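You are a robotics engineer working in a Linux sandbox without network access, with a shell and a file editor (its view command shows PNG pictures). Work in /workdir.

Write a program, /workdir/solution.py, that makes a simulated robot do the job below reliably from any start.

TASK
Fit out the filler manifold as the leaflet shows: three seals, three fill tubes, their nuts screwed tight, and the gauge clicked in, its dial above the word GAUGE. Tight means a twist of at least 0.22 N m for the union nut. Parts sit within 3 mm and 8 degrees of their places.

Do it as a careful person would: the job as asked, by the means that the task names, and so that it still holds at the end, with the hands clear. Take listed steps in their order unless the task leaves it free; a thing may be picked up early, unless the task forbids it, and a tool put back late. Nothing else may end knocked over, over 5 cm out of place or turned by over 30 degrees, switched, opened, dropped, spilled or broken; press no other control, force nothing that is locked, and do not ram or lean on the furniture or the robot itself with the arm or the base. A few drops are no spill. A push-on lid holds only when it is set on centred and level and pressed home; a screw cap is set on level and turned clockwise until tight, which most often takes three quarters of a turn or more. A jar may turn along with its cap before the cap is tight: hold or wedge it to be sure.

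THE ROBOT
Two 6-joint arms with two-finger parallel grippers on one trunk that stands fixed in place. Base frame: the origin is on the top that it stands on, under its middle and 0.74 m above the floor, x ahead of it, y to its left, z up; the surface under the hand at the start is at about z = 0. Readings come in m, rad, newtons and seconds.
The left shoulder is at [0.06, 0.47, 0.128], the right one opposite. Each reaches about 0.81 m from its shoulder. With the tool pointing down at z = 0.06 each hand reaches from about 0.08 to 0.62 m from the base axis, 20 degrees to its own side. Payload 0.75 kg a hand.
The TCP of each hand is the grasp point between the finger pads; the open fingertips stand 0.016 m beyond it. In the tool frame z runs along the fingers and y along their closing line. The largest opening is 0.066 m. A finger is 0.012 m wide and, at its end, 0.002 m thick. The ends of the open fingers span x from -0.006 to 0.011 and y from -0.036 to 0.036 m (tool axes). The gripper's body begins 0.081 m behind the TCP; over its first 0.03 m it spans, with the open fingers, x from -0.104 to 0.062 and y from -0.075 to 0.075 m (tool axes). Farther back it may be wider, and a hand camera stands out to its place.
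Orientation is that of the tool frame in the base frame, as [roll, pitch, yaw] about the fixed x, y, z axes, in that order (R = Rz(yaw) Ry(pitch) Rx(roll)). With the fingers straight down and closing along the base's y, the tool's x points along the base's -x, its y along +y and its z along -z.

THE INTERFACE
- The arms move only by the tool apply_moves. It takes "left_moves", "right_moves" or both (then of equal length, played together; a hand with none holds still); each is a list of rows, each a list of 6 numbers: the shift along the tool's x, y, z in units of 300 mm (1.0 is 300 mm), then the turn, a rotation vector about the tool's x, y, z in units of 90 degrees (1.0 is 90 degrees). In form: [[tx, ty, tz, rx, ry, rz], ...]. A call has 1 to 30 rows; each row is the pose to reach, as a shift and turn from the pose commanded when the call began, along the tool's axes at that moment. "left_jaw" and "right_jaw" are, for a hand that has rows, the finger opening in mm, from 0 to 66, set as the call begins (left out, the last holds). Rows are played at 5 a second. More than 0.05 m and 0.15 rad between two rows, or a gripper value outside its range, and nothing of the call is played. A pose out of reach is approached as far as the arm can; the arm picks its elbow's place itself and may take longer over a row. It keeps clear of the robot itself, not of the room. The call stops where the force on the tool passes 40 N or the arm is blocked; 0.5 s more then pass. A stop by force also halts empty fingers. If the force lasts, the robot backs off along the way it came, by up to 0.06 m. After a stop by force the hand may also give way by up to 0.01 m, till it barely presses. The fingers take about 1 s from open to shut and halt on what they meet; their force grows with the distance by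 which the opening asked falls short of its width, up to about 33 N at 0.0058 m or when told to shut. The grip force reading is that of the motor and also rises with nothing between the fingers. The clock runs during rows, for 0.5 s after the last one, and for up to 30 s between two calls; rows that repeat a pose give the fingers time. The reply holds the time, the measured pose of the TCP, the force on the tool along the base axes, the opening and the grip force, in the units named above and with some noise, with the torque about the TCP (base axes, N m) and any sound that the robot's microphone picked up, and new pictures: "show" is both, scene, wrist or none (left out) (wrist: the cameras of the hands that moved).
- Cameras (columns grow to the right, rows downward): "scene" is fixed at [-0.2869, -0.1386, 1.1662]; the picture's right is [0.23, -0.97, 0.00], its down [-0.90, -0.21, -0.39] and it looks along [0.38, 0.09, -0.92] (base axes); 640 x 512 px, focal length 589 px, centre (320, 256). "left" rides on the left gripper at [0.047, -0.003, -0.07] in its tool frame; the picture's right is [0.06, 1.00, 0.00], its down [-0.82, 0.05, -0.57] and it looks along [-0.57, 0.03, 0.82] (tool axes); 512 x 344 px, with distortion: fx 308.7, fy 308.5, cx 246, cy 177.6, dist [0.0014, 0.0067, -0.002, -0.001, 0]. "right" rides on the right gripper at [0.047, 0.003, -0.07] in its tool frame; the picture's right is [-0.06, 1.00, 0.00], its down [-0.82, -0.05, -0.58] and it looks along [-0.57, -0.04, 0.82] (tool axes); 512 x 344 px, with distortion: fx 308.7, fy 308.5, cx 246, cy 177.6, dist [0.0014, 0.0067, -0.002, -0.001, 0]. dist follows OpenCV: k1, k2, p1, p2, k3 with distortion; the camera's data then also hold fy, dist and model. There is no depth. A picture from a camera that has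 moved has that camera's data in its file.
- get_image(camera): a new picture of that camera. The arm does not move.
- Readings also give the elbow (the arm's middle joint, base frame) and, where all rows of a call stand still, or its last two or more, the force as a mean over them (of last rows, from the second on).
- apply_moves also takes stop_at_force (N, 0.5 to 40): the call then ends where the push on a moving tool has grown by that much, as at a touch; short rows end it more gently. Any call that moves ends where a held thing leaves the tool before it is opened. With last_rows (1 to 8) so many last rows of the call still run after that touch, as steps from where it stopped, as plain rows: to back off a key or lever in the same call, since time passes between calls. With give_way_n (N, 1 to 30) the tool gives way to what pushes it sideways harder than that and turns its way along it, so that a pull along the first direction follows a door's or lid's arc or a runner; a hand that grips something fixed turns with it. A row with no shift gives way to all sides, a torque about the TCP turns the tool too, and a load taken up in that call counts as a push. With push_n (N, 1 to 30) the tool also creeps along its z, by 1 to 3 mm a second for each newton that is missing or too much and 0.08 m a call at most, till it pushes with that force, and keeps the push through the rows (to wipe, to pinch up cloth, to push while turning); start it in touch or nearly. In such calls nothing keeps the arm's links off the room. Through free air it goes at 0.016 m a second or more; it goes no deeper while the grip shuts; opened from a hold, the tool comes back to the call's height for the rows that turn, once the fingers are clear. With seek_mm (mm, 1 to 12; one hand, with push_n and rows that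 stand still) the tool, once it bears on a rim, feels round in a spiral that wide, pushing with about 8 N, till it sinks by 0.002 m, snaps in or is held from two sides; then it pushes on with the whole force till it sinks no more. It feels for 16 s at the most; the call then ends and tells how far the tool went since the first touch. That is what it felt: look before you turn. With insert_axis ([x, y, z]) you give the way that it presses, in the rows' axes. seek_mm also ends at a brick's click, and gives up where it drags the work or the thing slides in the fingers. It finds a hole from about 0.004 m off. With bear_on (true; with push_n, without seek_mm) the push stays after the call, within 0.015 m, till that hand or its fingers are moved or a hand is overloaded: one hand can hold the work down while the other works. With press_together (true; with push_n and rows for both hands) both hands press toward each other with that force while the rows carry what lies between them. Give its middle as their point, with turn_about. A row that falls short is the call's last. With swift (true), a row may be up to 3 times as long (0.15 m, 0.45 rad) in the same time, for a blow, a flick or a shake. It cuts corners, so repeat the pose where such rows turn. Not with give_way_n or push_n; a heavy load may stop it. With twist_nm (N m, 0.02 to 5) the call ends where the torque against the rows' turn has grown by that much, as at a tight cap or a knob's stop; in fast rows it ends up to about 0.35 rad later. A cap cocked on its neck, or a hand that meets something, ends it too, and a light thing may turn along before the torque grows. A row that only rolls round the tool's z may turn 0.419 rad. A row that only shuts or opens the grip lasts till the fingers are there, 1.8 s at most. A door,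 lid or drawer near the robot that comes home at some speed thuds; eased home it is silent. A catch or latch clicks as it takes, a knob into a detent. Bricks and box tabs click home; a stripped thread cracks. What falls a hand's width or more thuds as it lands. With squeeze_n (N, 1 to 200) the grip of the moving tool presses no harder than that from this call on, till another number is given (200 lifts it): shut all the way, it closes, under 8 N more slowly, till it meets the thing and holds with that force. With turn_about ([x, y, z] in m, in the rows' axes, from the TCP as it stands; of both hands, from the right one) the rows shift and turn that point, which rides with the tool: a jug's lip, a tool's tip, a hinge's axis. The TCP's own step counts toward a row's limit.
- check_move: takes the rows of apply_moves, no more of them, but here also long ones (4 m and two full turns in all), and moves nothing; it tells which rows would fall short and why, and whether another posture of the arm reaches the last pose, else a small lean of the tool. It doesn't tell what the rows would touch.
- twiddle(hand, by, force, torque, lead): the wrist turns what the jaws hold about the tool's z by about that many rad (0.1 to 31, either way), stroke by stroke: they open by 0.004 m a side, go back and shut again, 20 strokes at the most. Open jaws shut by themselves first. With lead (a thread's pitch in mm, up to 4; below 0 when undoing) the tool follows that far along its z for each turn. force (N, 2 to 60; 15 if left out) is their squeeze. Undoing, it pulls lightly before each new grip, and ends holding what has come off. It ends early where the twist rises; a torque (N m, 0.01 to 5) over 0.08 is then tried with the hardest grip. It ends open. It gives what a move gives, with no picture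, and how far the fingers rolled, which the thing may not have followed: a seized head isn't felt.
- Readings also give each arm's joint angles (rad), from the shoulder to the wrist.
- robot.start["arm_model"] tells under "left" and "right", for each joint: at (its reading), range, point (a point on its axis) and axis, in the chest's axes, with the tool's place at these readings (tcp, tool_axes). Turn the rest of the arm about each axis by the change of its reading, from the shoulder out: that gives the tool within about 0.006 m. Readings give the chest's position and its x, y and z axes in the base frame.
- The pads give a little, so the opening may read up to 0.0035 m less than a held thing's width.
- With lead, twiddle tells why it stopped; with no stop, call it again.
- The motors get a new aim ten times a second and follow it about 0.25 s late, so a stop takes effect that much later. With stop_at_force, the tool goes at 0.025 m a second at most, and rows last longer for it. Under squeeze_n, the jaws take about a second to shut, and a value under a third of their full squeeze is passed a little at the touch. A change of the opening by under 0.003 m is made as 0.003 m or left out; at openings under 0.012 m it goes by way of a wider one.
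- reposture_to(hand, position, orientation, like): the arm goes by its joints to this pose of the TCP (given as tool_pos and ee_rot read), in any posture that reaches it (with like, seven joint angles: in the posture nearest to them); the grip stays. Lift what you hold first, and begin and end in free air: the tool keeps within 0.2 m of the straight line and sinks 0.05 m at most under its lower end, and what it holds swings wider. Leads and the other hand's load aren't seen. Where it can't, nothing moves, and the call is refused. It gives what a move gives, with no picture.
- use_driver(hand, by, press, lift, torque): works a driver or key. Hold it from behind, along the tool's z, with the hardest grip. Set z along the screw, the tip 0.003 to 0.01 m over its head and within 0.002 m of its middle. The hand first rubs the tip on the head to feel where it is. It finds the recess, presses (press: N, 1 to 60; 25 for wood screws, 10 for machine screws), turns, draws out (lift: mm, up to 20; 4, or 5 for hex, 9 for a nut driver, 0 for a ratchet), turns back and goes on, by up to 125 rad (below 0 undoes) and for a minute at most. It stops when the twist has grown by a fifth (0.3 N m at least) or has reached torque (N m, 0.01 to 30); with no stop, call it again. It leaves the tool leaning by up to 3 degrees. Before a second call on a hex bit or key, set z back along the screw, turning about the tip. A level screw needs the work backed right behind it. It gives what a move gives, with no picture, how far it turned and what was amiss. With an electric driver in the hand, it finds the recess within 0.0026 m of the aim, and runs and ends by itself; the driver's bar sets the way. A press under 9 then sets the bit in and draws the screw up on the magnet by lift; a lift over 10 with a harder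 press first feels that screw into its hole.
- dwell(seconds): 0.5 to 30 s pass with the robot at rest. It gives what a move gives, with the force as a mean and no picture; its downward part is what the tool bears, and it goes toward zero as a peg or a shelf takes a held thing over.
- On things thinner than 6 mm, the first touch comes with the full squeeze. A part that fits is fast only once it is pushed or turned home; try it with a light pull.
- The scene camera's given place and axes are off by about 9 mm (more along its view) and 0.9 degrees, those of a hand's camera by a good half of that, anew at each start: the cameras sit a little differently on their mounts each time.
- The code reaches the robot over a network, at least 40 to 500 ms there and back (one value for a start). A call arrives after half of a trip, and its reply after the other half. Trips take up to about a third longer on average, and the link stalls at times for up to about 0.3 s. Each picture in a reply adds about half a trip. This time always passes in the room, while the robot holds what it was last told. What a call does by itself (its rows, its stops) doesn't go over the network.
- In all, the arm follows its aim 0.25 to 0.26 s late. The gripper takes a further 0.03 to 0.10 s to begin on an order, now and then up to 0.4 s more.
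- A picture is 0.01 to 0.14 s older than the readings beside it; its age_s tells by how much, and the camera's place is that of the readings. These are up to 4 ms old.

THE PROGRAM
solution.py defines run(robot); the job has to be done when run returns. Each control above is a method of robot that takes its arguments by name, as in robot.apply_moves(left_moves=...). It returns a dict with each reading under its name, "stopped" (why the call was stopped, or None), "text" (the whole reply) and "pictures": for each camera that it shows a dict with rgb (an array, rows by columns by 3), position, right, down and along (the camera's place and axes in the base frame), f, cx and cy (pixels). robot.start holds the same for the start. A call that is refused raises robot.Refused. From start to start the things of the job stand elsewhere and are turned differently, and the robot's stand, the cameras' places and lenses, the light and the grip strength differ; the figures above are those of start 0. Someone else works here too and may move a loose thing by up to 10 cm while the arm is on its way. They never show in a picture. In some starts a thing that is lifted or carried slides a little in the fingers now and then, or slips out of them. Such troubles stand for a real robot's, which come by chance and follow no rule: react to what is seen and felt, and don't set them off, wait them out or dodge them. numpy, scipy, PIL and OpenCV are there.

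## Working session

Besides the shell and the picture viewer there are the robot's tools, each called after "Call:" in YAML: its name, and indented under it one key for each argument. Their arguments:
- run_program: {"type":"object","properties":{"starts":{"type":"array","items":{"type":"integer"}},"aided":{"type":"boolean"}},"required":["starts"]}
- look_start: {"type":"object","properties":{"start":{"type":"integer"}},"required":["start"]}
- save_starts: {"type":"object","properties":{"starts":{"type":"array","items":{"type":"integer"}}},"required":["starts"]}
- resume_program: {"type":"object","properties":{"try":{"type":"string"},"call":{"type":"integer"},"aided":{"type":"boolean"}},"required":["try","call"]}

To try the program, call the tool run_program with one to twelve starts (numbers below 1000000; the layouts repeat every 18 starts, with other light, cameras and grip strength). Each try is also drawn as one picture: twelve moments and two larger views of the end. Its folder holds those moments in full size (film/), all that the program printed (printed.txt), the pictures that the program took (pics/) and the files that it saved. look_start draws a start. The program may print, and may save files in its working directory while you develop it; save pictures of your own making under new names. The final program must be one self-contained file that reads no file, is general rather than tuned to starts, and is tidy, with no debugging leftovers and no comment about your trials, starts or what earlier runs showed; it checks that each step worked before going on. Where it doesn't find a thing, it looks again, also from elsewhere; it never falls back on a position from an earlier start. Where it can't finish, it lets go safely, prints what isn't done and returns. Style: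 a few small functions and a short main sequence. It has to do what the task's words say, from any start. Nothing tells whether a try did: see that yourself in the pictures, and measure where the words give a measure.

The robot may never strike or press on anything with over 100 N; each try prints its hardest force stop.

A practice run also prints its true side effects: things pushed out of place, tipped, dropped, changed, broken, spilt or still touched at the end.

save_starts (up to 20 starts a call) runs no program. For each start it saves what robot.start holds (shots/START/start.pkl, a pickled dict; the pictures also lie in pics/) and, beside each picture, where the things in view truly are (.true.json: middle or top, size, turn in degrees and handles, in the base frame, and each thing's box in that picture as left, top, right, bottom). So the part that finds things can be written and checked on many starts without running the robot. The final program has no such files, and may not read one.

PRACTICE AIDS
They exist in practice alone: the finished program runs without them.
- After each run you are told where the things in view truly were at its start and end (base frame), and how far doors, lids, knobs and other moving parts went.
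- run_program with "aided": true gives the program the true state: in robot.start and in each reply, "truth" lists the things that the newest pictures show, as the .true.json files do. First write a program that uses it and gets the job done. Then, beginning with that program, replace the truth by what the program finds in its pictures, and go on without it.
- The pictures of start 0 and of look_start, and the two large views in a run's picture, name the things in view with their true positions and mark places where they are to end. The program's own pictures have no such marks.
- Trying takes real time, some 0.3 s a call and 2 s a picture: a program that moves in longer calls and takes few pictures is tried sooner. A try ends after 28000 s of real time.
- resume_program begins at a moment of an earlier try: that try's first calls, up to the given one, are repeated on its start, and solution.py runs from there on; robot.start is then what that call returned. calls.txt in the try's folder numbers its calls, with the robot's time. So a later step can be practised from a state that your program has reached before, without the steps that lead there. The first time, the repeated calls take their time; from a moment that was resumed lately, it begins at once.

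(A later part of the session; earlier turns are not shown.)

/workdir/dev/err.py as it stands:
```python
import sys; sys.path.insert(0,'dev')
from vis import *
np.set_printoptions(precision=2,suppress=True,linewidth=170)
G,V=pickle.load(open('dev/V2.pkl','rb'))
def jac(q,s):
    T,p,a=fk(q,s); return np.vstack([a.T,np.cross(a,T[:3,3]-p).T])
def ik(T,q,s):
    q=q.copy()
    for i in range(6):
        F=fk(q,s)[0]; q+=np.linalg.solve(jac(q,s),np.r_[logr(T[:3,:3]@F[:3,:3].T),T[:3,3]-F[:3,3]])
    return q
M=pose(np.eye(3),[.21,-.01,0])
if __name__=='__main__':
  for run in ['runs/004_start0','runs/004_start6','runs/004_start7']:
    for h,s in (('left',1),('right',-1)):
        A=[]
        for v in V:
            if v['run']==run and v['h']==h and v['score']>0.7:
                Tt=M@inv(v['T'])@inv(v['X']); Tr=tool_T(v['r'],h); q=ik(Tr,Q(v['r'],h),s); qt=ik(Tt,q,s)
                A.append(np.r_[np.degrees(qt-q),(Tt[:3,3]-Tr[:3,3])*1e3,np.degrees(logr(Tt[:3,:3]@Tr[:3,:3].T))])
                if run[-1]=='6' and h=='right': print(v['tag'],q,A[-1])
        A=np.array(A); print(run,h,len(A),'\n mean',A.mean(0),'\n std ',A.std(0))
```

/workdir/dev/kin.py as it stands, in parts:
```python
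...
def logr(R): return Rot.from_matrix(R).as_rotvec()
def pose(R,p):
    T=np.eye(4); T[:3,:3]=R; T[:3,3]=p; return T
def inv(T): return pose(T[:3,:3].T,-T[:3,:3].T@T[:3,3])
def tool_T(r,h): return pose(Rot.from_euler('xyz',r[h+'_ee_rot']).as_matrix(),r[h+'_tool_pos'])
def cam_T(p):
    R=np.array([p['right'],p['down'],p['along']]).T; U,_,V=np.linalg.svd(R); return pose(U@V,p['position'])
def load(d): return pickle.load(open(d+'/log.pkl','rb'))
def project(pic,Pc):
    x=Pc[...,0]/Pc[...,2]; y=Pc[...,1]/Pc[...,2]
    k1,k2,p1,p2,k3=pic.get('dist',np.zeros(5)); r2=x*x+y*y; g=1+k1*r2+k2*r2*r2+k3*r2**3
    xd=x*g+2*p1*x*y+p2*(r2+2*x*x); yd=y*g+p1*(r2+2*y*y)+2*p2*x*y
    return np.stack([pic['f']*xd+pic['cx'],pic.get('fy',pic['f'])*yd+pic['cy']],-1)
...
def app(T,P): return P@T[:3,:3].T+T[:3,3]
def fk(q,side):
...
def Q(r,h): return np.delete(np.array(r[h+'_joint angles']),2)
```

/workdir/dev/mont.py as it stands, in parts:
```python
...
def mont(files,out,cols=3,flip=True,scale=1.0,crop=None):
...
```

```bash
cd /workdir; python3 -c "
import sys; sys.path.insert(0,'dev')
from err import *
L=dict(load('runs/004_start6'))
for i in range(8,24):
    r=L['R%d'%i]; T=tool_T(r,'right'); C=pose(r['cmd'][1],r['cmd'][0]); print(i,(T[:3,3]-C[:3,3])*1e3,np.degrees(logr(T[:3,:3]@C[:3,:3].T)),Q(r,'right'),r['stopped'],[l for l in r['text'].split('\n') if ':' not in l or l.split(':')[0] not in L['R0']])
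"; cat > dev/ov.py <<'EOF'
import sys; sys.path.insert(0,'dev')
from vis import *; from mont import mont
L=load('runs/008_start9'); ims=[]
def spheres(q,s,w):
    T,p,a=fk(q,s); S=[]
    for sg in (1,-1):
        for x,y,z,r in [(1,2,12,4),(6.5,2,12,4),(-2,3,2,5),(7,4,2,5),(-6,6,-12,7),(7,8,-12,8),(-11,9,-30,10),(11,11,-30,11),(-12,12,-52,14),(12,12,-52,14)]: S.append((x,sg*(w*500+y),z,r))
    S+=[(0,y,-88,24) for y in (-58,-30,0,30,58)]+[(-80,0,-113,33),(-45,0,-125,22),(50,0,-74,15),(0,0,-125,36),(0,0,-160,34),(0,0,-200,38)]
    S=np.array(S)*1e-3; out=np.c_[app(T,S[:,:3]),S[:,3]]
    fo=[np.r_[p[2]+(p[4]-p[2])*t,r] for t,r in ((0,.05),(.2,.04),(.4,.035),(.6,.04),(.8,.04))]+[np.r_[p[1]+(p[2]-p[1])*t,.045] for t in (.2,.4,.6,.8)]
    return np.vstack([out,fo])
for t,r in L:
    if t=='see' and len(ims)<4:
        p=r['pictures']['right']; im=cv2.resize(p['rgb'][:,:,::-1],None,fx=3,fy=3,interpolation=cv2.INTER_CUBIC); im=(255*(im/255.)**.6).astype(np.uint8)
        S=spheres(Q(r,'left'),1,0.066); P=app(inv(cam_T(p)),S[:,:3]); uv=project(p,P)+np.array(eval(sys.argv[1]))
        for u,z,rr in zip(uv,P[:,2],S[:,3]): cv2.circle(im,tuple((u*3).astype(int)),int(3*308*rr/z),(0,0,255),1)
        ims.append(im[::-1,::-1][250:,350:1250])
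mont([ims[0],ims[2]],'v/m.png',2)
EOF
python3 dev/ov.py "(0,0)"
```

```text
8 [-0.31  2.35 -2.88] [-0.73 -0.16 -0.32] [ 1.32 -0.27  1.82 -0.24  1.6  -0.25] None []
9 [  2.44 -24.8   -7.47] [-0.14 -1.55  4.95] [ 1.35  0.61  0.54 -0.08  2.18  0.45] None ['right hand out of reach, approached as far as the arm can: row 7 (row 7: joint 5 at its end (1 is at the shoulder); short by 0.027 m and 0.087 rad)']
10 [  6.84 -21.93 -13.51] [-1.14 -0.98  4.96] [ 1.35  0.34  1.04 -0.21  2.05  0.  ] None []
11 [ -0.86 -46.59  -8.51] [-0.04 -2.17 15.12] [ 1.33  0.51  0.75 -0.13  2.19  0.25] None ['right hand out of reach, approached as far as the arm can: row 3 (row 3: joint 5 at its end (1 is at the shoulder); short by 0.008 m and 0.052 rad)']
12 [ 38.79 -25.92 -11.69] [ 0.08 -1.93 14.48] [ 0.87  0.2   1.21  0.11  2.07 -0.17] None []
13 [  7.81 -57.02 -10.13] [ 0.27 -2.16 14.75] [ 1.43  0.21  1.32 -0.2   1.81  1.14] None []
14 [  6.22 -54.01 -15.15] [-0.63 -2.26 14.53] [ 1.44  0.19  1.35 -0.19  1.67  0.82] None []
15 [ -3.17 -45.95  -8.87] [ 0.13 -2.18 14.56] [ 1.45  0.54  0.87 -0.38  2.03 -0.46] None []
16 [  3.2  -46.23 -15.9 ] [-0.74 -2.05 14.62] [ 1.45  0.24  1.26 -0.33  1.69 -0.39] None []
17 [ -1.89 -38.99  -7.45] [-0.08 -2.05 14.96] [1.09 0.45 0.9  0.31 1.95 0.55] None []
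18 [ 42.02 -33.11 -10.08] [-0.04 -1.81 14.84] [ 0.84 -0.09  1.89  0.19  1.33 -0.68] None []
19 [  9.77 -41.81  -9.26] [ 0.06 -1.92 14.57] [ 1.18  0.04  1.65  0.01  1.28 -0.66] None []
20 [ 16.16 -41.03 -13.07] [-0.13 -2.03 14.62] [ 1.34  0.02  1.71 -0.28  1.3  -0.42] None []
21 [ 24.86 -52.25 -13.36] [-0.4  -2.05 14.81] [ 1.34 -0.15  1.88 -0.17  1.27  1.13] None []
22 [ 14.2  -42.61  -9.89] [ 0.15 -2.13 14.63] [1.08 0.08 1.46 0.16 1.61 0.04] None []
23 [  7.89 -40.54  -5.05] [ 0.52 -2.09 14.57] [ 1.21  0.17  1.47  0.    1.46 -0.27] None []Traceback (most recent call last):
  File "/workdir/dev/ov.py", line 15, in <module>
    S=spheres(Q(r,'left'),1,0.066); P=app(inv(cam_T(p)),S[:,:3]); uv=project(p,P)+np.array(eval(sys.argv[1]))
              ~^^^^^^^^^^
  File "/workdir/dev/kin.py", line 34, in Q
    def Q(r,h): return np.delete(np.array(r[h+'_joint angles']),2)
                                          ~^^^^^^^^^^^^^^^^^^^
KeyError: 'left_joint angles'
```

View /workdir/v/m.png

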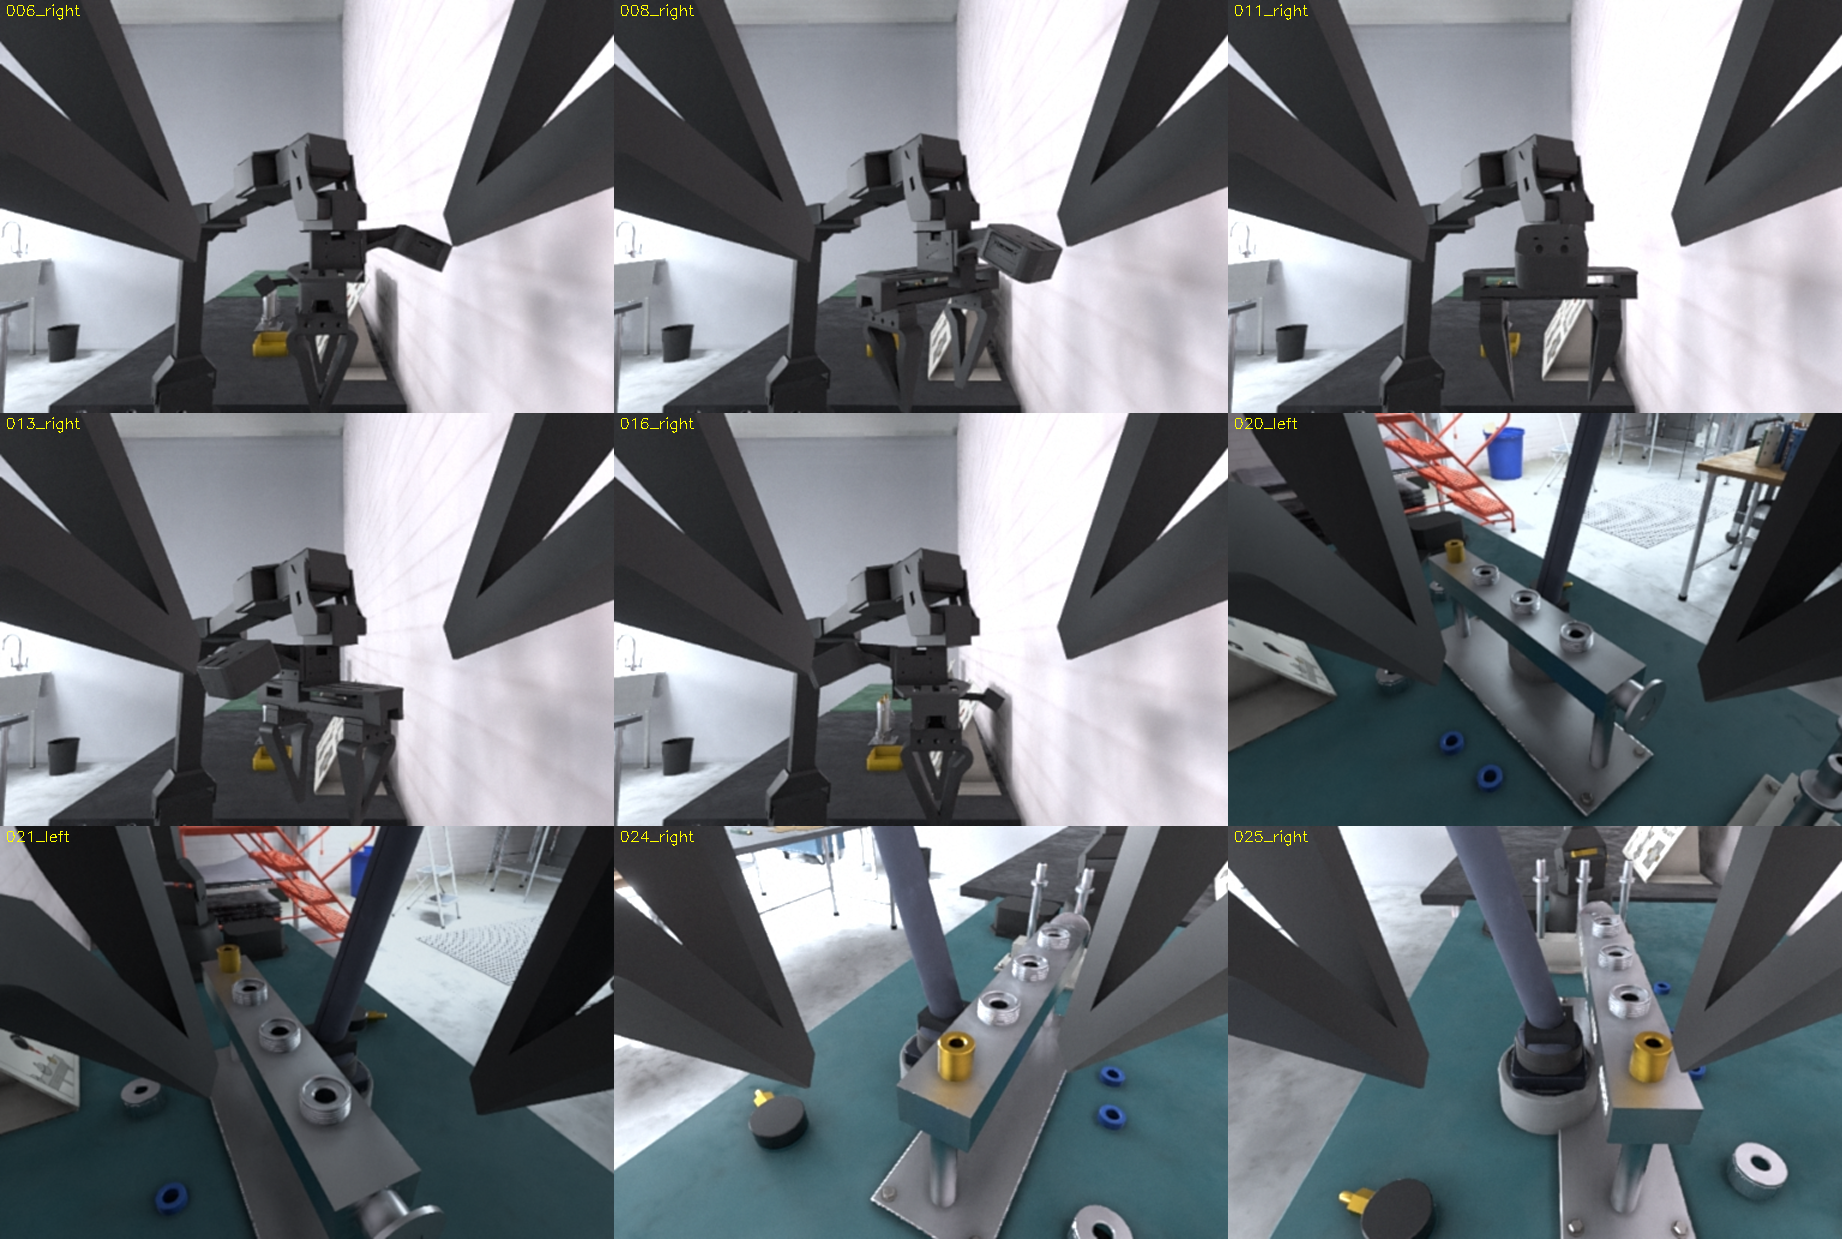

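```bash
cd /workdir; sed -i "s/    if t=='see' and len(ims)<4:/    if t=='L': rr_=r\n    if t=='see' and len(ims)<4:/; s/spheres(Q(r,'left')/spheres(Q(rr_,'left')/" dev/ov.py; python3 dev/ov.py "(0,0)"; python3 -c "
import pickle
L=pickle.load(open('runs/008_start9/log.pkl','rb'))
print([(k,v) for k,v in dict(L)['see'].items() if k!='pictures'])"
```

```text
[('stopped', None), ('text', 'taken'), ('taken', '')]
```

View /workdir/v/m.png

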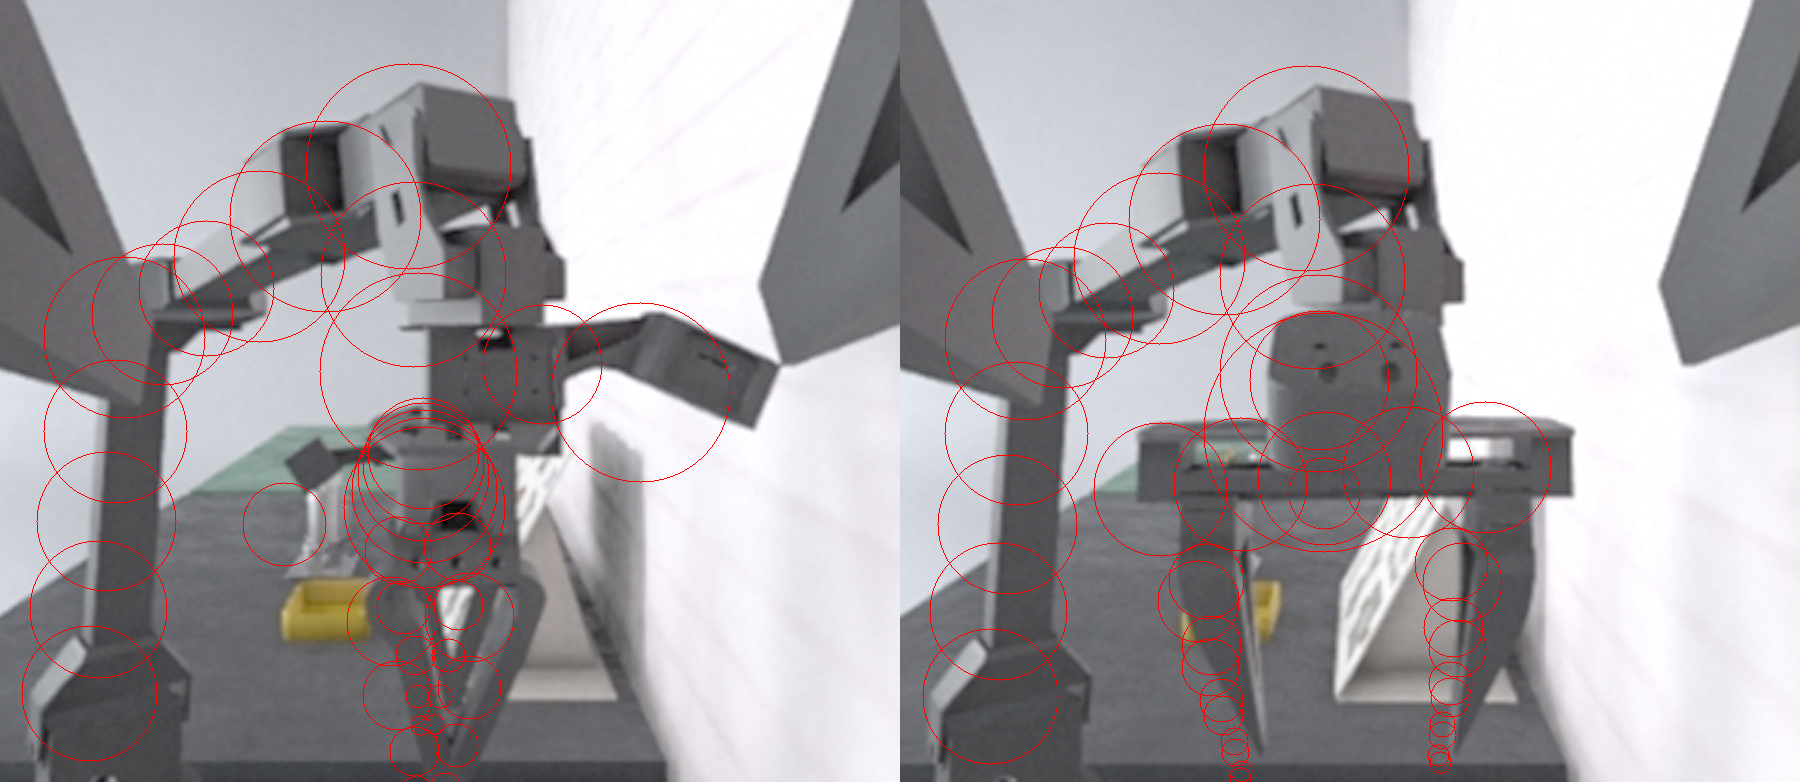

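```bash
cd /workdir; ls; ls dev runs; cat dev/base.py dev/kin.py
```

```text
dev
pics
runs
shots
solution.py
start0
v
dev:
V.pkl
V2.pkl
base.py
e1.py
e2.py
e3.py
e4.py
err.py
err2.py
fing.py
fing2.py
fr.py
kin.py
man.py
man2.py
mont.py
ov.py
plot.py
tri.py
vis.py

runs:
002_start13
003_start0
004_start0
004_start6
004_start7
007_start0
008_start9
import numpy as np, pickle, time, os
from scipy.spatial.transform import Rotation as Rot
LOG=[]
def rec(tag,r):
    LOG.append((tag,r))
def dump():
    pickle.dump(LOG,open('log.pkl','wb'))
def rz(a): return Rot.from_euler('z',a,degrees=True).as_matrix()
def ry(a): return Rot.from_euler('y',a,degrees=True).as_matrix()
def rx(a): return Rot.from_euler('x',a,degrees=True).as_matrix()
DOWN=np.diag([-1.,1,-1])
class Arm:
    def __init__(s,robot,h):
        s.robot=robot; s.h=h; s.take(robot.start); s.cp=s.p.copy(); s.cR=s.R.copy()
    def take(s,r):
        s.r=r; h=s.h
        s.p=np.array(r[h+'_tool_pos']); s.R=Rot.from_euler('xyz',r[h+'_ee_rot']).as_matrix()
        s.F=np.array(r[h+'_ft_force']); s.w=r[h+'_grip_width']; s.q=np.array(r[h+'_joint angles'])
    def go(s,p=None,R=None,jaw=None,step=0.04,astep=0.13,hold=0,tag='',**kw):
        p=s.cp if p is None else np.array(p,float); R=s.cR if R is None else R
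        d=s.cR.T@(p-s.cp); rv=Rot.from_matrix(s.cR.T@R).as_rotvec()
        n=max(1,int(np.ceil(max(np.linalg.norm(d)/step,np.linalg.norm(rv)/astep))))
        if n+hold>30:
            s.go(s.cp+(p-s.cp)/2,s.cR@Rot.from_rotvec(rv/2).as_matrix(),jaw,step,astep)
            return s.go(p,R,jaw,step,astep,hold,tag,**kw)
        rows=[list(d*k/n/0.3)+list(rv*k/n/(np.pi/2)) for k in list(range(1,n+1))+[n]*hold]
        a={s.h+'_moves':[[float(x) for x in r] for r in rows]}
        if jaw is not None: a[s.h+'_jaw']=jaw
        r=s.robot.apply_moves(**a,**kw); s.take(r); s.cp=p.copy(); s.cR=R.copy()
        r['cmd']=(s.cp.copy(),s.cR.copy()); r['hand']=s.h
        rec(tag,r)
        print(tag,'t',r['t'],'cmd',np.round(p,4),'err mm',np.round((s.p-p)*1e3,1),'rot err',np.round(np.degrees(Rot.from_matrix(s.R@R.T).as_rotvec()),2),'F',s.F,'w',s.w,r['stopped'])
        return r
import numpy as np, pickle, cv2
from scipy.spatial.transform import Rotation as Rot
def rotv(v): return cv2.Rodrigues(np.asarray(v,float))[0]
def logr(R): return Rot.from_matrix(R).as_rotvec()
def pose(R,p):
    T=np.eye(4); T[:3,:3]=R; T[:3,3]=p; return T
def inv(T): return pose(T[:3,:3].T,-T[:3,:3].T@T[:3,3])
def tool_T(r,h): return pose(Rot.from_euler('xyz',r[h+'_ee_rot']).as_matrix(),r[h+'_tool_pos'])
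def cam_T(p):
    R=np.array([p['right'],p['down'],p['along']]).T; U,_,V=np.linalg.svd(R); return pose(U@V,p['position'])
def load(d): return pickle.load(open(d+'/log.pkl','rb'))
def project(pic,Pc):
    x=Pc[...,0]/Pc[...,2]; y=Pc[...,1]/Pc[...,2]
    k1,k2,p1,p2,k3=pic.get('dist',np.zeros(5)); r2=x*x+y*y; g=1+k1*r2+k2*r2*r2+k3*r2**3
    xd=x*g+2*p1*x*y+p2*(r2+2*x*x); yd=y*g+p1*(r2+2*y*y)+2*p2*x*y
    return np.stack([pic['f']*xd+pic['cx'],pic.get('fy',pic['f'])*yd+pic['cy']],-1)
def ray(pic,uv):
    K=np.array([[pic['f'],0,pic['cx']],[0,pic.get('fy',pic['f']),pic['cy']],[0,0,1.]])
    n=cv2.undistortPoints(np.array(uv,float).reshape(-1,1,2),K,np.array(pic.get('dist',np.zeros(5)),float)).reshape(-1,2)
    return np.c_[n,np.ones(len(n))]
def app(T,P): return P@T[:3,:3].T+T[:3,3]
def fk(q,side):
    # canonical chain; returns tool pose, joint points and axes
    s=side
    pts=[];axs=[]
    T=pose(np.eye(3),[0.06,0.47*s,0.128])
    def J(T,ax,a):
        pts.append(T[:3,3].copy()); axs.append(T[:3,:3]@ax); return T@pose(rotv(np.array(ax,float)*a),np.zeros(3))
    T=J(T,[0,0,-s],q[0]); T=J(T,[0,1,0],q[1])
    T=T@pose(np.eye(3),[0.05955,0,0.3]); T=J(T,[0,1,0],q[2]-np.pi/2)
    T=T@pose(np.eye(3),[0.3,0,0]); T=J(T,[-s,0,0],q[3]); T=J(T,[0,1,0],q[4]); T=J(T,[-s,0,0],q[5])
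    T=T@pose(np.array([[0,0,1],[0,1,0],[-1,0,0.]]),[0.1997,0,0])
    return T,np.array(pts),np.array(axs)
def Q(r,h): return np.delete(np.array(r[h+'_joint angles']),2)
```

```bash
cd /workdir; cat dev/vis.py dev/man.py dev/ov.py dev/mont.py
```

```text
from kin import *
TEAL,RED,BLUE,BRASS,GREY=range(5)
MIX=np.array([[-1,.5,.5],[1,0,0],[0,-1,1],[1,0,-1],[.33,.34,.33]],np.float32)
def channels(pic):
    return [cv2.GaussianBlur(pic['rgb'].astype(np.float32)@m,(0,0),0.6) for m in MIX]
def sample(img,P):
    return cv2.remap(img,P[...,0].astype(np.float32),P[...,1].astype(np.float32),cv2.INTER_LINEAR,borderMode=cv2.BORDER_REPLICATE)
# edge rows: x y z tx ty tz channel ; the value is higher on the left of the tangent, seen from the camera
def seg(a,b,ch,n,trim=0.5):
    a=np.array(a,float);b=np.array(b,float); s=(np.arange(n)+trim)/(n-1+2*trim)
    t=(b-a)/np.linalg.norm(b-a)
    return np.c_[a+s[:,None]*(b-a),np.tile(t,(n,1)),np.full(n,ch)]
def ring(c,r,ch,n,sign=1):
    a=(np.arange(n)+.5)*2*np.pi/n; u=np.c_[np.cos(a),np.sin(a),0*a]
    return np.c_[np.array(c)+r*u,sign*np.c_[-u[:,1],u[:,0],0*a],np.full(n,ch)]
def flip(E):
    E=E.copy(); E[:,3:6]*=-1; return E
def image_edges(pic,T,E):
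    P=app(T,E[:,:3]); P[:,2]=np.maximum(P[:,2],1e-3)
    uv=project(pic,P); t=project(pic,P+1e-4*E[:,3:6]@T[:3,:3].T)-uv
    t/=np.linalg.norm(t,axis=1)[:,None]+1e-12
    return uv,np.c_[t[:,1],-t[:,0]],P
def search(chs,uv,n,ch,reach):
    s=np.arange(-reach-1,reach+1.01,0.5); t=np.c_[-n[:,1],n[:,0]]
    v=np.zeros((len(uv),len(s)),np.float32)
    for c in np.unique(ch).astype(int):
        m=ch==c; P=uv[m,None]+s[None,:,None]*n[m,None]
        v[m]=sum(sample(chs[c],P+k*t[m,None]) for k in(-1,0,1))/3
    g=(v[:,2:]-v[:,:-2]); s=s[1:-1]
    peak=(g[:,1:-1]>=g[:,2:])&(g[:,1:-1]>g[:,:-2])
    k=np.argmax(np.where(peak,g[:,1:-1],0)*np.exp(-0.5*(s[1:-1]/reach)**2),axis=1)+1; i=np.arange(len(uv))
    a,b,c=g[i,k-1],g[i,k],g[i,k+1]
    off=s[k]+0.25*(a-c)/np.minimum(a-2*b+c,-1e-3)
    return np.clip(off,-reach-1,reach+1),np.where(peak[i,k-1],b,0)
def inside(pic,uv,mask=None,m=4):
    h,w=pic['rgb'].shape[:2]
    ok=(uv[:,0]>m)&(uv[:,0]<w-1-m)&(uv[:,1]>m)&(uv[:,1]<h-1-m)
    if mask is not None: ok[ok]=mask[uv[ok,1].astype(int),uv[ok,0].astype(int)]==0
    return ok
def draw(pic,sets,scale=2,flipit=True):
    im=cv2.resize(pic['rgb'][:,:,::-1],None,fx=scale,fy=scale,interpolation=cv2.INTER_CUBIC)
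    for uv,col in sets:
        for u in uv:
            if np.all(np.abs(u)<5000): cv2.circle(im,tuple(np.round(((u+.5)*scale-.5)*16).astype(int)),16,col,-1,cv2.LINE_AA,4)
    return im[::-1,::-1].copy() if flipit else im
FINGER=np.array([[8.7,0,15.9],[-1.5,-0.15,15.3],[15.3,17.8,-20],[-14.6,3.55,-20.15]])*1e-3
def finger_edges(w,ch=TEAL,n=14):
    out=[]
    for s in (1,-1):
        A,B,C,D=FINGER*[1,s,1]+[0,s*w/2,0]
        E=np.vstack([seg(C,A,ch,n),seg(A,B,ch,5,1),seg(B,D,ch,n)])
        out.append(E if s==-1 else flip(E))
    return np.vstack(out)
def finger_mask(pic,X,w,grow=4):
    m=np.zeros(pic['rgb'].shape[:2],np.uint8); q=dict(pic,dist=np.zeros(5))
    for s in (1,-1):
        A,B,C,D=FINGER*[1,s,1]+[0,s*w/2,0]; D2=B+2*(D-B); out=np.array([0,s*0.2,0])
        uv=project(q,app(inv(X),np.array([B,A,C,C+out,D2+out,D2])))
        cv2.fillPoly(m,[np.round(uv).astype(np.int32)],1)
    return cv2.dilate(m,np.ones((2*grow+1,)*2,np.uint8))
from scipy.optimize import least_squares
def hand_eye(S):
    X=S[0][2]; p,w,_=S[0]; chs=[channels(p) for p,_,_ in S]
    G=np.stack(np.meshgrid(*[np.arange(-18,18.1,1.)*1e-3]*2,np.arange(-18,18.1,2.)*1e-3),-1).reshape(-1,3); sc=0
    for (p,w,_),c in zip(S[:2],chs):
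        im=cv2.GaussianBlur(c[TEAL],(0,0),2); gx=cv2.Sobel(im,-1,1,0)/8; gy=cv2.Sobel(im,-1,0,1)/8
        uv,n,P=image_edges(p,inv(X),finger_edges(w)); U=project(p,P[None]-G[:,None])
        sc=sc+np.clip(sample(gx,U)*n[:,0]+sample(gy,U)*n[:,1],0,3).sum(1)
    d=np.r_[0,0,0,G[np.argmax(sc)]]
    T=lambda d:inv(X@pose(rotv(d[:3]),d[3:]))
    for reach in (5,3,2.5):
        obs=[]
        for (p,w,_),c in zip(S,chs):
            E=finger_edges(w); uv,n,_=image_edges(p,T(d),E); off,st=search(c,uv,n,E[:,6],reach); ok=inside(p,uv)&(st>3); obs.append((p,E[ok,:3],(uv+off[:,None]*n)[ok],n[ok]))
        o=least_squares(lambda d:np.r_[np.concatenate([((project(p,app(T(d),P))-m)*n).sum(1) for p,P,m,n in obs]),d[:3]/.02],d,loss='cauchy',f_scale=0.7); d=o.x
    return inv(T(d)),pose(rotv(d[:3]),d[3:])
import sys; sys.path.insert(0,'dev')
from vis import *; from mont import mont
np.set_printoptions(precision=2,suppress=True,linewidth=170)
G0=dict(bw=25,by0=-176,by1=137,bz=137,bz0=112,pw=50,py0=-188,py1=152,pz=8,sp=77,sy=-146,sz=161,sr=10,shr=4.5,shz=160,hr=6.5,hz=148,lz=124.5,lh=6,lw=17,lwg=17)
def model(G,eye):
    g={k:v*1e-3 for k,v in G.items()}; out=[]; tags=[]
    def add(E,t): out.append(E); tags.extend([t]*len(E))
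    def rect(w,y0,y1,z,t,n):
        c=[(-w,y0,z),(w,y0,z),(w,y1,z),(-w,y1,z)]
        for i in range(4): add(seg(c[i],c[(i+1)%4],RED,n[i%2]),t+str(i))
    rect(g['bw'],g['by0'],g['by1'],g['bz'],'b',(8,40))
    rect(g['pw'],g['py0'],g['py1'],g['pz'],'p',(10,30))
    add(flip(seg((-g['bw'],g['by1'],g['bz0']),(-g['bw'],g['by0'],g['bz0']),RED,30)),'f')
    for y,w in ((g['sp'],g['lw']),(0,g['lw']),(-g['sp'],g['lw']),(g['sy'],g['lwg'])):
        x=-g['bw']; c=[(x,y+w,g['lz']-g['lh']),(x,y-w,g['lz']-g['lh']),(x,y-w,g['lz']+g['lh']),(x,y+w,g['lz']+g['lh'])]
        for i in range(4): add(seg(c[i],c[(i+1)%4],RED,(4,2)[i%2],1),'l')
    for y in (g['sp'],0,-g['sp']): add(ring((0,y,g['hz']),g['hr'],GREY,12,-1),'h')
    add(ring((0,g['sy'],g['shz']),g['shr'],BRASS,12,-1),'sh')
    add(ring((0,g['sy'],g['sz']),g['sr'],BRASS,24),'s')
    return np.vstack(out),np.array(tags)
def visible(G,eye,E,tags):
    g={k:v*1e-3 for k,v in G.items()}; P=E[:,:3]; d=eye-P; ok=np.ones(len(E),bool)
    lo=np.array([-g['bw']-.002,g['by0']-.002,g['bz0']]); hi=np.array([g['bw']+.002,g['by1']+.022,g['bz']])
    t0=(lo-P)/d; t1=(hi-P)/d
    hit=np.minimum(t0,t1).max(1)<np.maximum(t0,t1).min(1)
    ok&=~(hit&(P[:,2]<0.05))
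    for y,r,z in [(g['sp'],.017,.152),(0,.017,.152),(-g['sp'],.017,.152),(g['sy'],.012,.163)]:
        for zz in np.linspace(g['bz']+.002,z,4):
            c=P+d*((zz-P[:,2])/d[:,2])[:,None]; ok&=~((np.hypot(c[:,0],c[:,1]-y)<r)&(P[:,2]<g['bz']+1e-4))
    front=(-g['bw']-eye[0])/np.linalg.norm(d,axis=1)
    ok&=~(((tags=='l')|(tags=='f'))&(front<0.25))
    ok&=~((tags=='s')&((d[:,0]*P[:,0]+d[:,1]*(P[:,1]-g['sy']))>0))
    return ok
def coarse(p,c,T,E,mask,span,rolls):
    im=cv2.GaussianBlur(np.log(c[RED]+20),(0,0),2); gx=cv2.Sobel(im,-1,1,0)/8*(1-mask); gy=cv2.Sobel(im,-1,0,1)/8*(1-mask)
    S=np.stack(np.meshgrid(*[np.arange(-span,span+.1,2.5)]*2),-1).reshape(-1,2); best=(-1,T)
    for a in rolls:
        Ta=pose(rotv([0,0,np.radians(a)]),np.zeros(3))@T; uv,n,P=image_edges(p,Ta,E); ok=inside(p,uv); uv=uv[ok]; n=n[ok]
        U=uv[None]+S[:,None]; sc=np.clip(sample(gx,U)*n[:,0]+sample(gy,U)*n[:,1],0,0.04).sum(1); k=np.argmax(sc)
        if sc[k]>best[0]: best=(sc[k],pose(rotv([-S[k,1]/p['f'],S[k,0]/p['f'],0]),np.zeros(3))@Ta)
    return best[1]
def fitview(v,G,reaches):
    p=v['p']; T=v['T']; c=channels(p)
    for reach in reaches:
        eye=inv(T)[:3,3]; E,tags=model(G,eye); uv,n,P=image_edges(p,T,E); off,st=search(c,uv,n,E[:,6],reach)
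        vis=inside(p,uv,v['mask'])&visible(G,eye,E,tags)&(P[:,2]>0.03); ok=vis&(st>5); m=uv+off[:,None]*n
        o=least_squares(lambda d:np.r_[((project(p,app(pose(rotv(d[:3]),d[3:])@T,E[ok,:3]))-m[ok])*n[ok]).sum(1),d[:3]/.1,d[3:]/.03],np.zeros(6),loss='cauchy',f_scale=reach/5,x_scale=[1,1,1,.2,.2,.2])
        T=pose(rotv(o.x[:3]),o.x[3:])@T
    v.update(T=T,ok=ok,m=m,n=n,vis=vis,tags=tags,score=(abs(o.fun[:-6])<0.8).sum()/max(1,vis.sum()))
if __name__=='__main__':
    V=[]
    for d in ['runs/004_start0','runs/004_start6','runs/004_start7']:
        L=dict(load(d))
        for h,c in (('left','L'),('right','R')):
            X,dX=hand_eye([(L[c+'J%d'%j]['pictures'][h],L[c+'J%d'%j][h+'_grip_width'],inv(tool_T(L[c+'J%d'%j],h))@cam_T(L[c+'J%d'%j]['pictures'][h])) for j in (66,36,24,12)])
            for t,r in L.items():
                if t[:1]==c and t[1]!='J':
                    p=r['pictures'][h]; v=dict(run=d,tag=t,h=h,p=p,r=r,X=X,mask=finger_mask(p,X,0.066),T=inv(cam_T(p)@dX)@pose(np.eye(3),[0.21,-0.01,0]))
                    eye=inv(v['T'])[:3,3]; E,tags=model(G0,eye); E=E[visible(G0,eye,E,tags)]
                    v['T']=coarse(p,channels(p),v['T'],E,v['mask'],45,np.arange(-5,5.1,1.)); fitview(v,G0,(14,10,6,4)); V.append(v)
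    print(np.array([v['score'] for v in V]))
    pickle.dump(V,open('dev/V.pkl','wb'))
    ims=[draw(v['p'],[(project(v['p'],app(v['T'],model(G0,0)[0][v['vis'],:3])),(0,0,255)),(v['m'][v['ok']],(0,255,0))],1) for v in V[::12]]
    mont(ims,'v/m.png',4,scale=0.9)
import sys; sys.path.insert(0,'dev')
from vis import *; from mont import mont
L=load('runs/008_start9'); ims=[]
def spheres(q,s,w):
    T,p,a=fk(q,s); S=[]
    for sg in (1,-1):
        for x,y,z,r in [(1,2,12,4),(6.5,2,12,4),(-2,3,2,5),(7,4,2,5),(-6,6,-12,7),(7,8,-12,8),(-11,9,-30,10),(11,11,-30,11),(-12,12,-52,14),(12,12,-52,14)]: S.append((x,sg*(w*500+y),z,r))
    S+=[(0,y,-88,24) for y in (-58,-30,0,30,58)]+[(-80,0,-113,33),(-45,0,-125,22),(50,0,-74,15),(0,0,-125,36),(0,0,-160,34),(0,0,-200,38)]
    S=np.array(S)*1e-3; out=np.c_[app(T,S[:,:3]),S[:,3]]
    fo=[np.r_[p[2]+(p[4]-p[2])*t,r] for t,r in ((0,.05),(.2,.04),(.4,.035),(.6,.04),(.8,.04))]+[np.r_[p[1]+(p[2]-p[1])*t,.045] for t in (.2,.4,.6,.8)]
    return np.vstack([out,fo])
for t,r in L:
    if t=='L': rr_=r
    if t=='see' and len(ims)<4:
        p=r['pictures']['right']; im=cv2.resize(p['rgb'][:,:,::-1],None,fx=3,fy=3,interpolation=cv2.INTER_CUBIC); im=(255*(im/255.)**.6).astype(np.uint8)
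        S=spheres(Q(rr_,'left'),1,0.066); P=app(inv(cam_T(p)),S[:,:3]); uv=project(p,P)+np.array(eval(sys.argv[1]))
        for u,z,rr in zip(uv,P[:,2],S[:,3]): cv2.circle(im,tuple((u*3).astype(int)),int(3*308*rr/z),(0,0,255),1)
        ims.append(im[::-1,::-1][250:,350:1250])
mont([ims[0],ims[2]],'v/m.png',2)
import sys,cv2,numpy as np,glob,os
def mont(files,out,cols=3,flip=True,scale=1.0,crop=None):
    ims=[]
    for f in files:
        im=cv2.imread(f) if isinstance(f,str) else f
        if crop: im=im[crop[1]:crop[3],crop[0]:crop[2]]
        if flip and isinstance(f,str) and 'scene' not in f: im=im[::-1,::-1].copy()
        if isinstance(f,str) and 'scene' in f and not crop: im=cv2.resize(im,(430,344)); im=np.pad(im,((0,0),(0,82),(0,0)))
        if scale!=1: im=cv2.resize(im,None,fx=scale,fy=scale,interpolation=cv2.INTER_CUBIC)
        im=im.copy()
        if isinstance(f,str): cv2.putText(im,os.path.basename(f)[:-4],(5,15),0,0.5,(0,255,255),1)
        ims.append(im)
    while len(ims)%cols: ims.append(np.zeros_like(ims[0]))
    cv2.imwrite(out,np.vstack([np.hstack(ims[i:i+cols]) for i in range(0,len(ims),cols)]))
if __name__=='__main__':
    d=sys.argv[1]; cols=int(sys.argv[2]); sc=float(sys.argv[3])
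    fs=[]
    for n in sys.argv[4:]:
        g=sorted(glob.glob(f'{d}/pics/{n}*.png')); fs+=g
    mont(fs,'v/m.png',cols,scale=sc)
```

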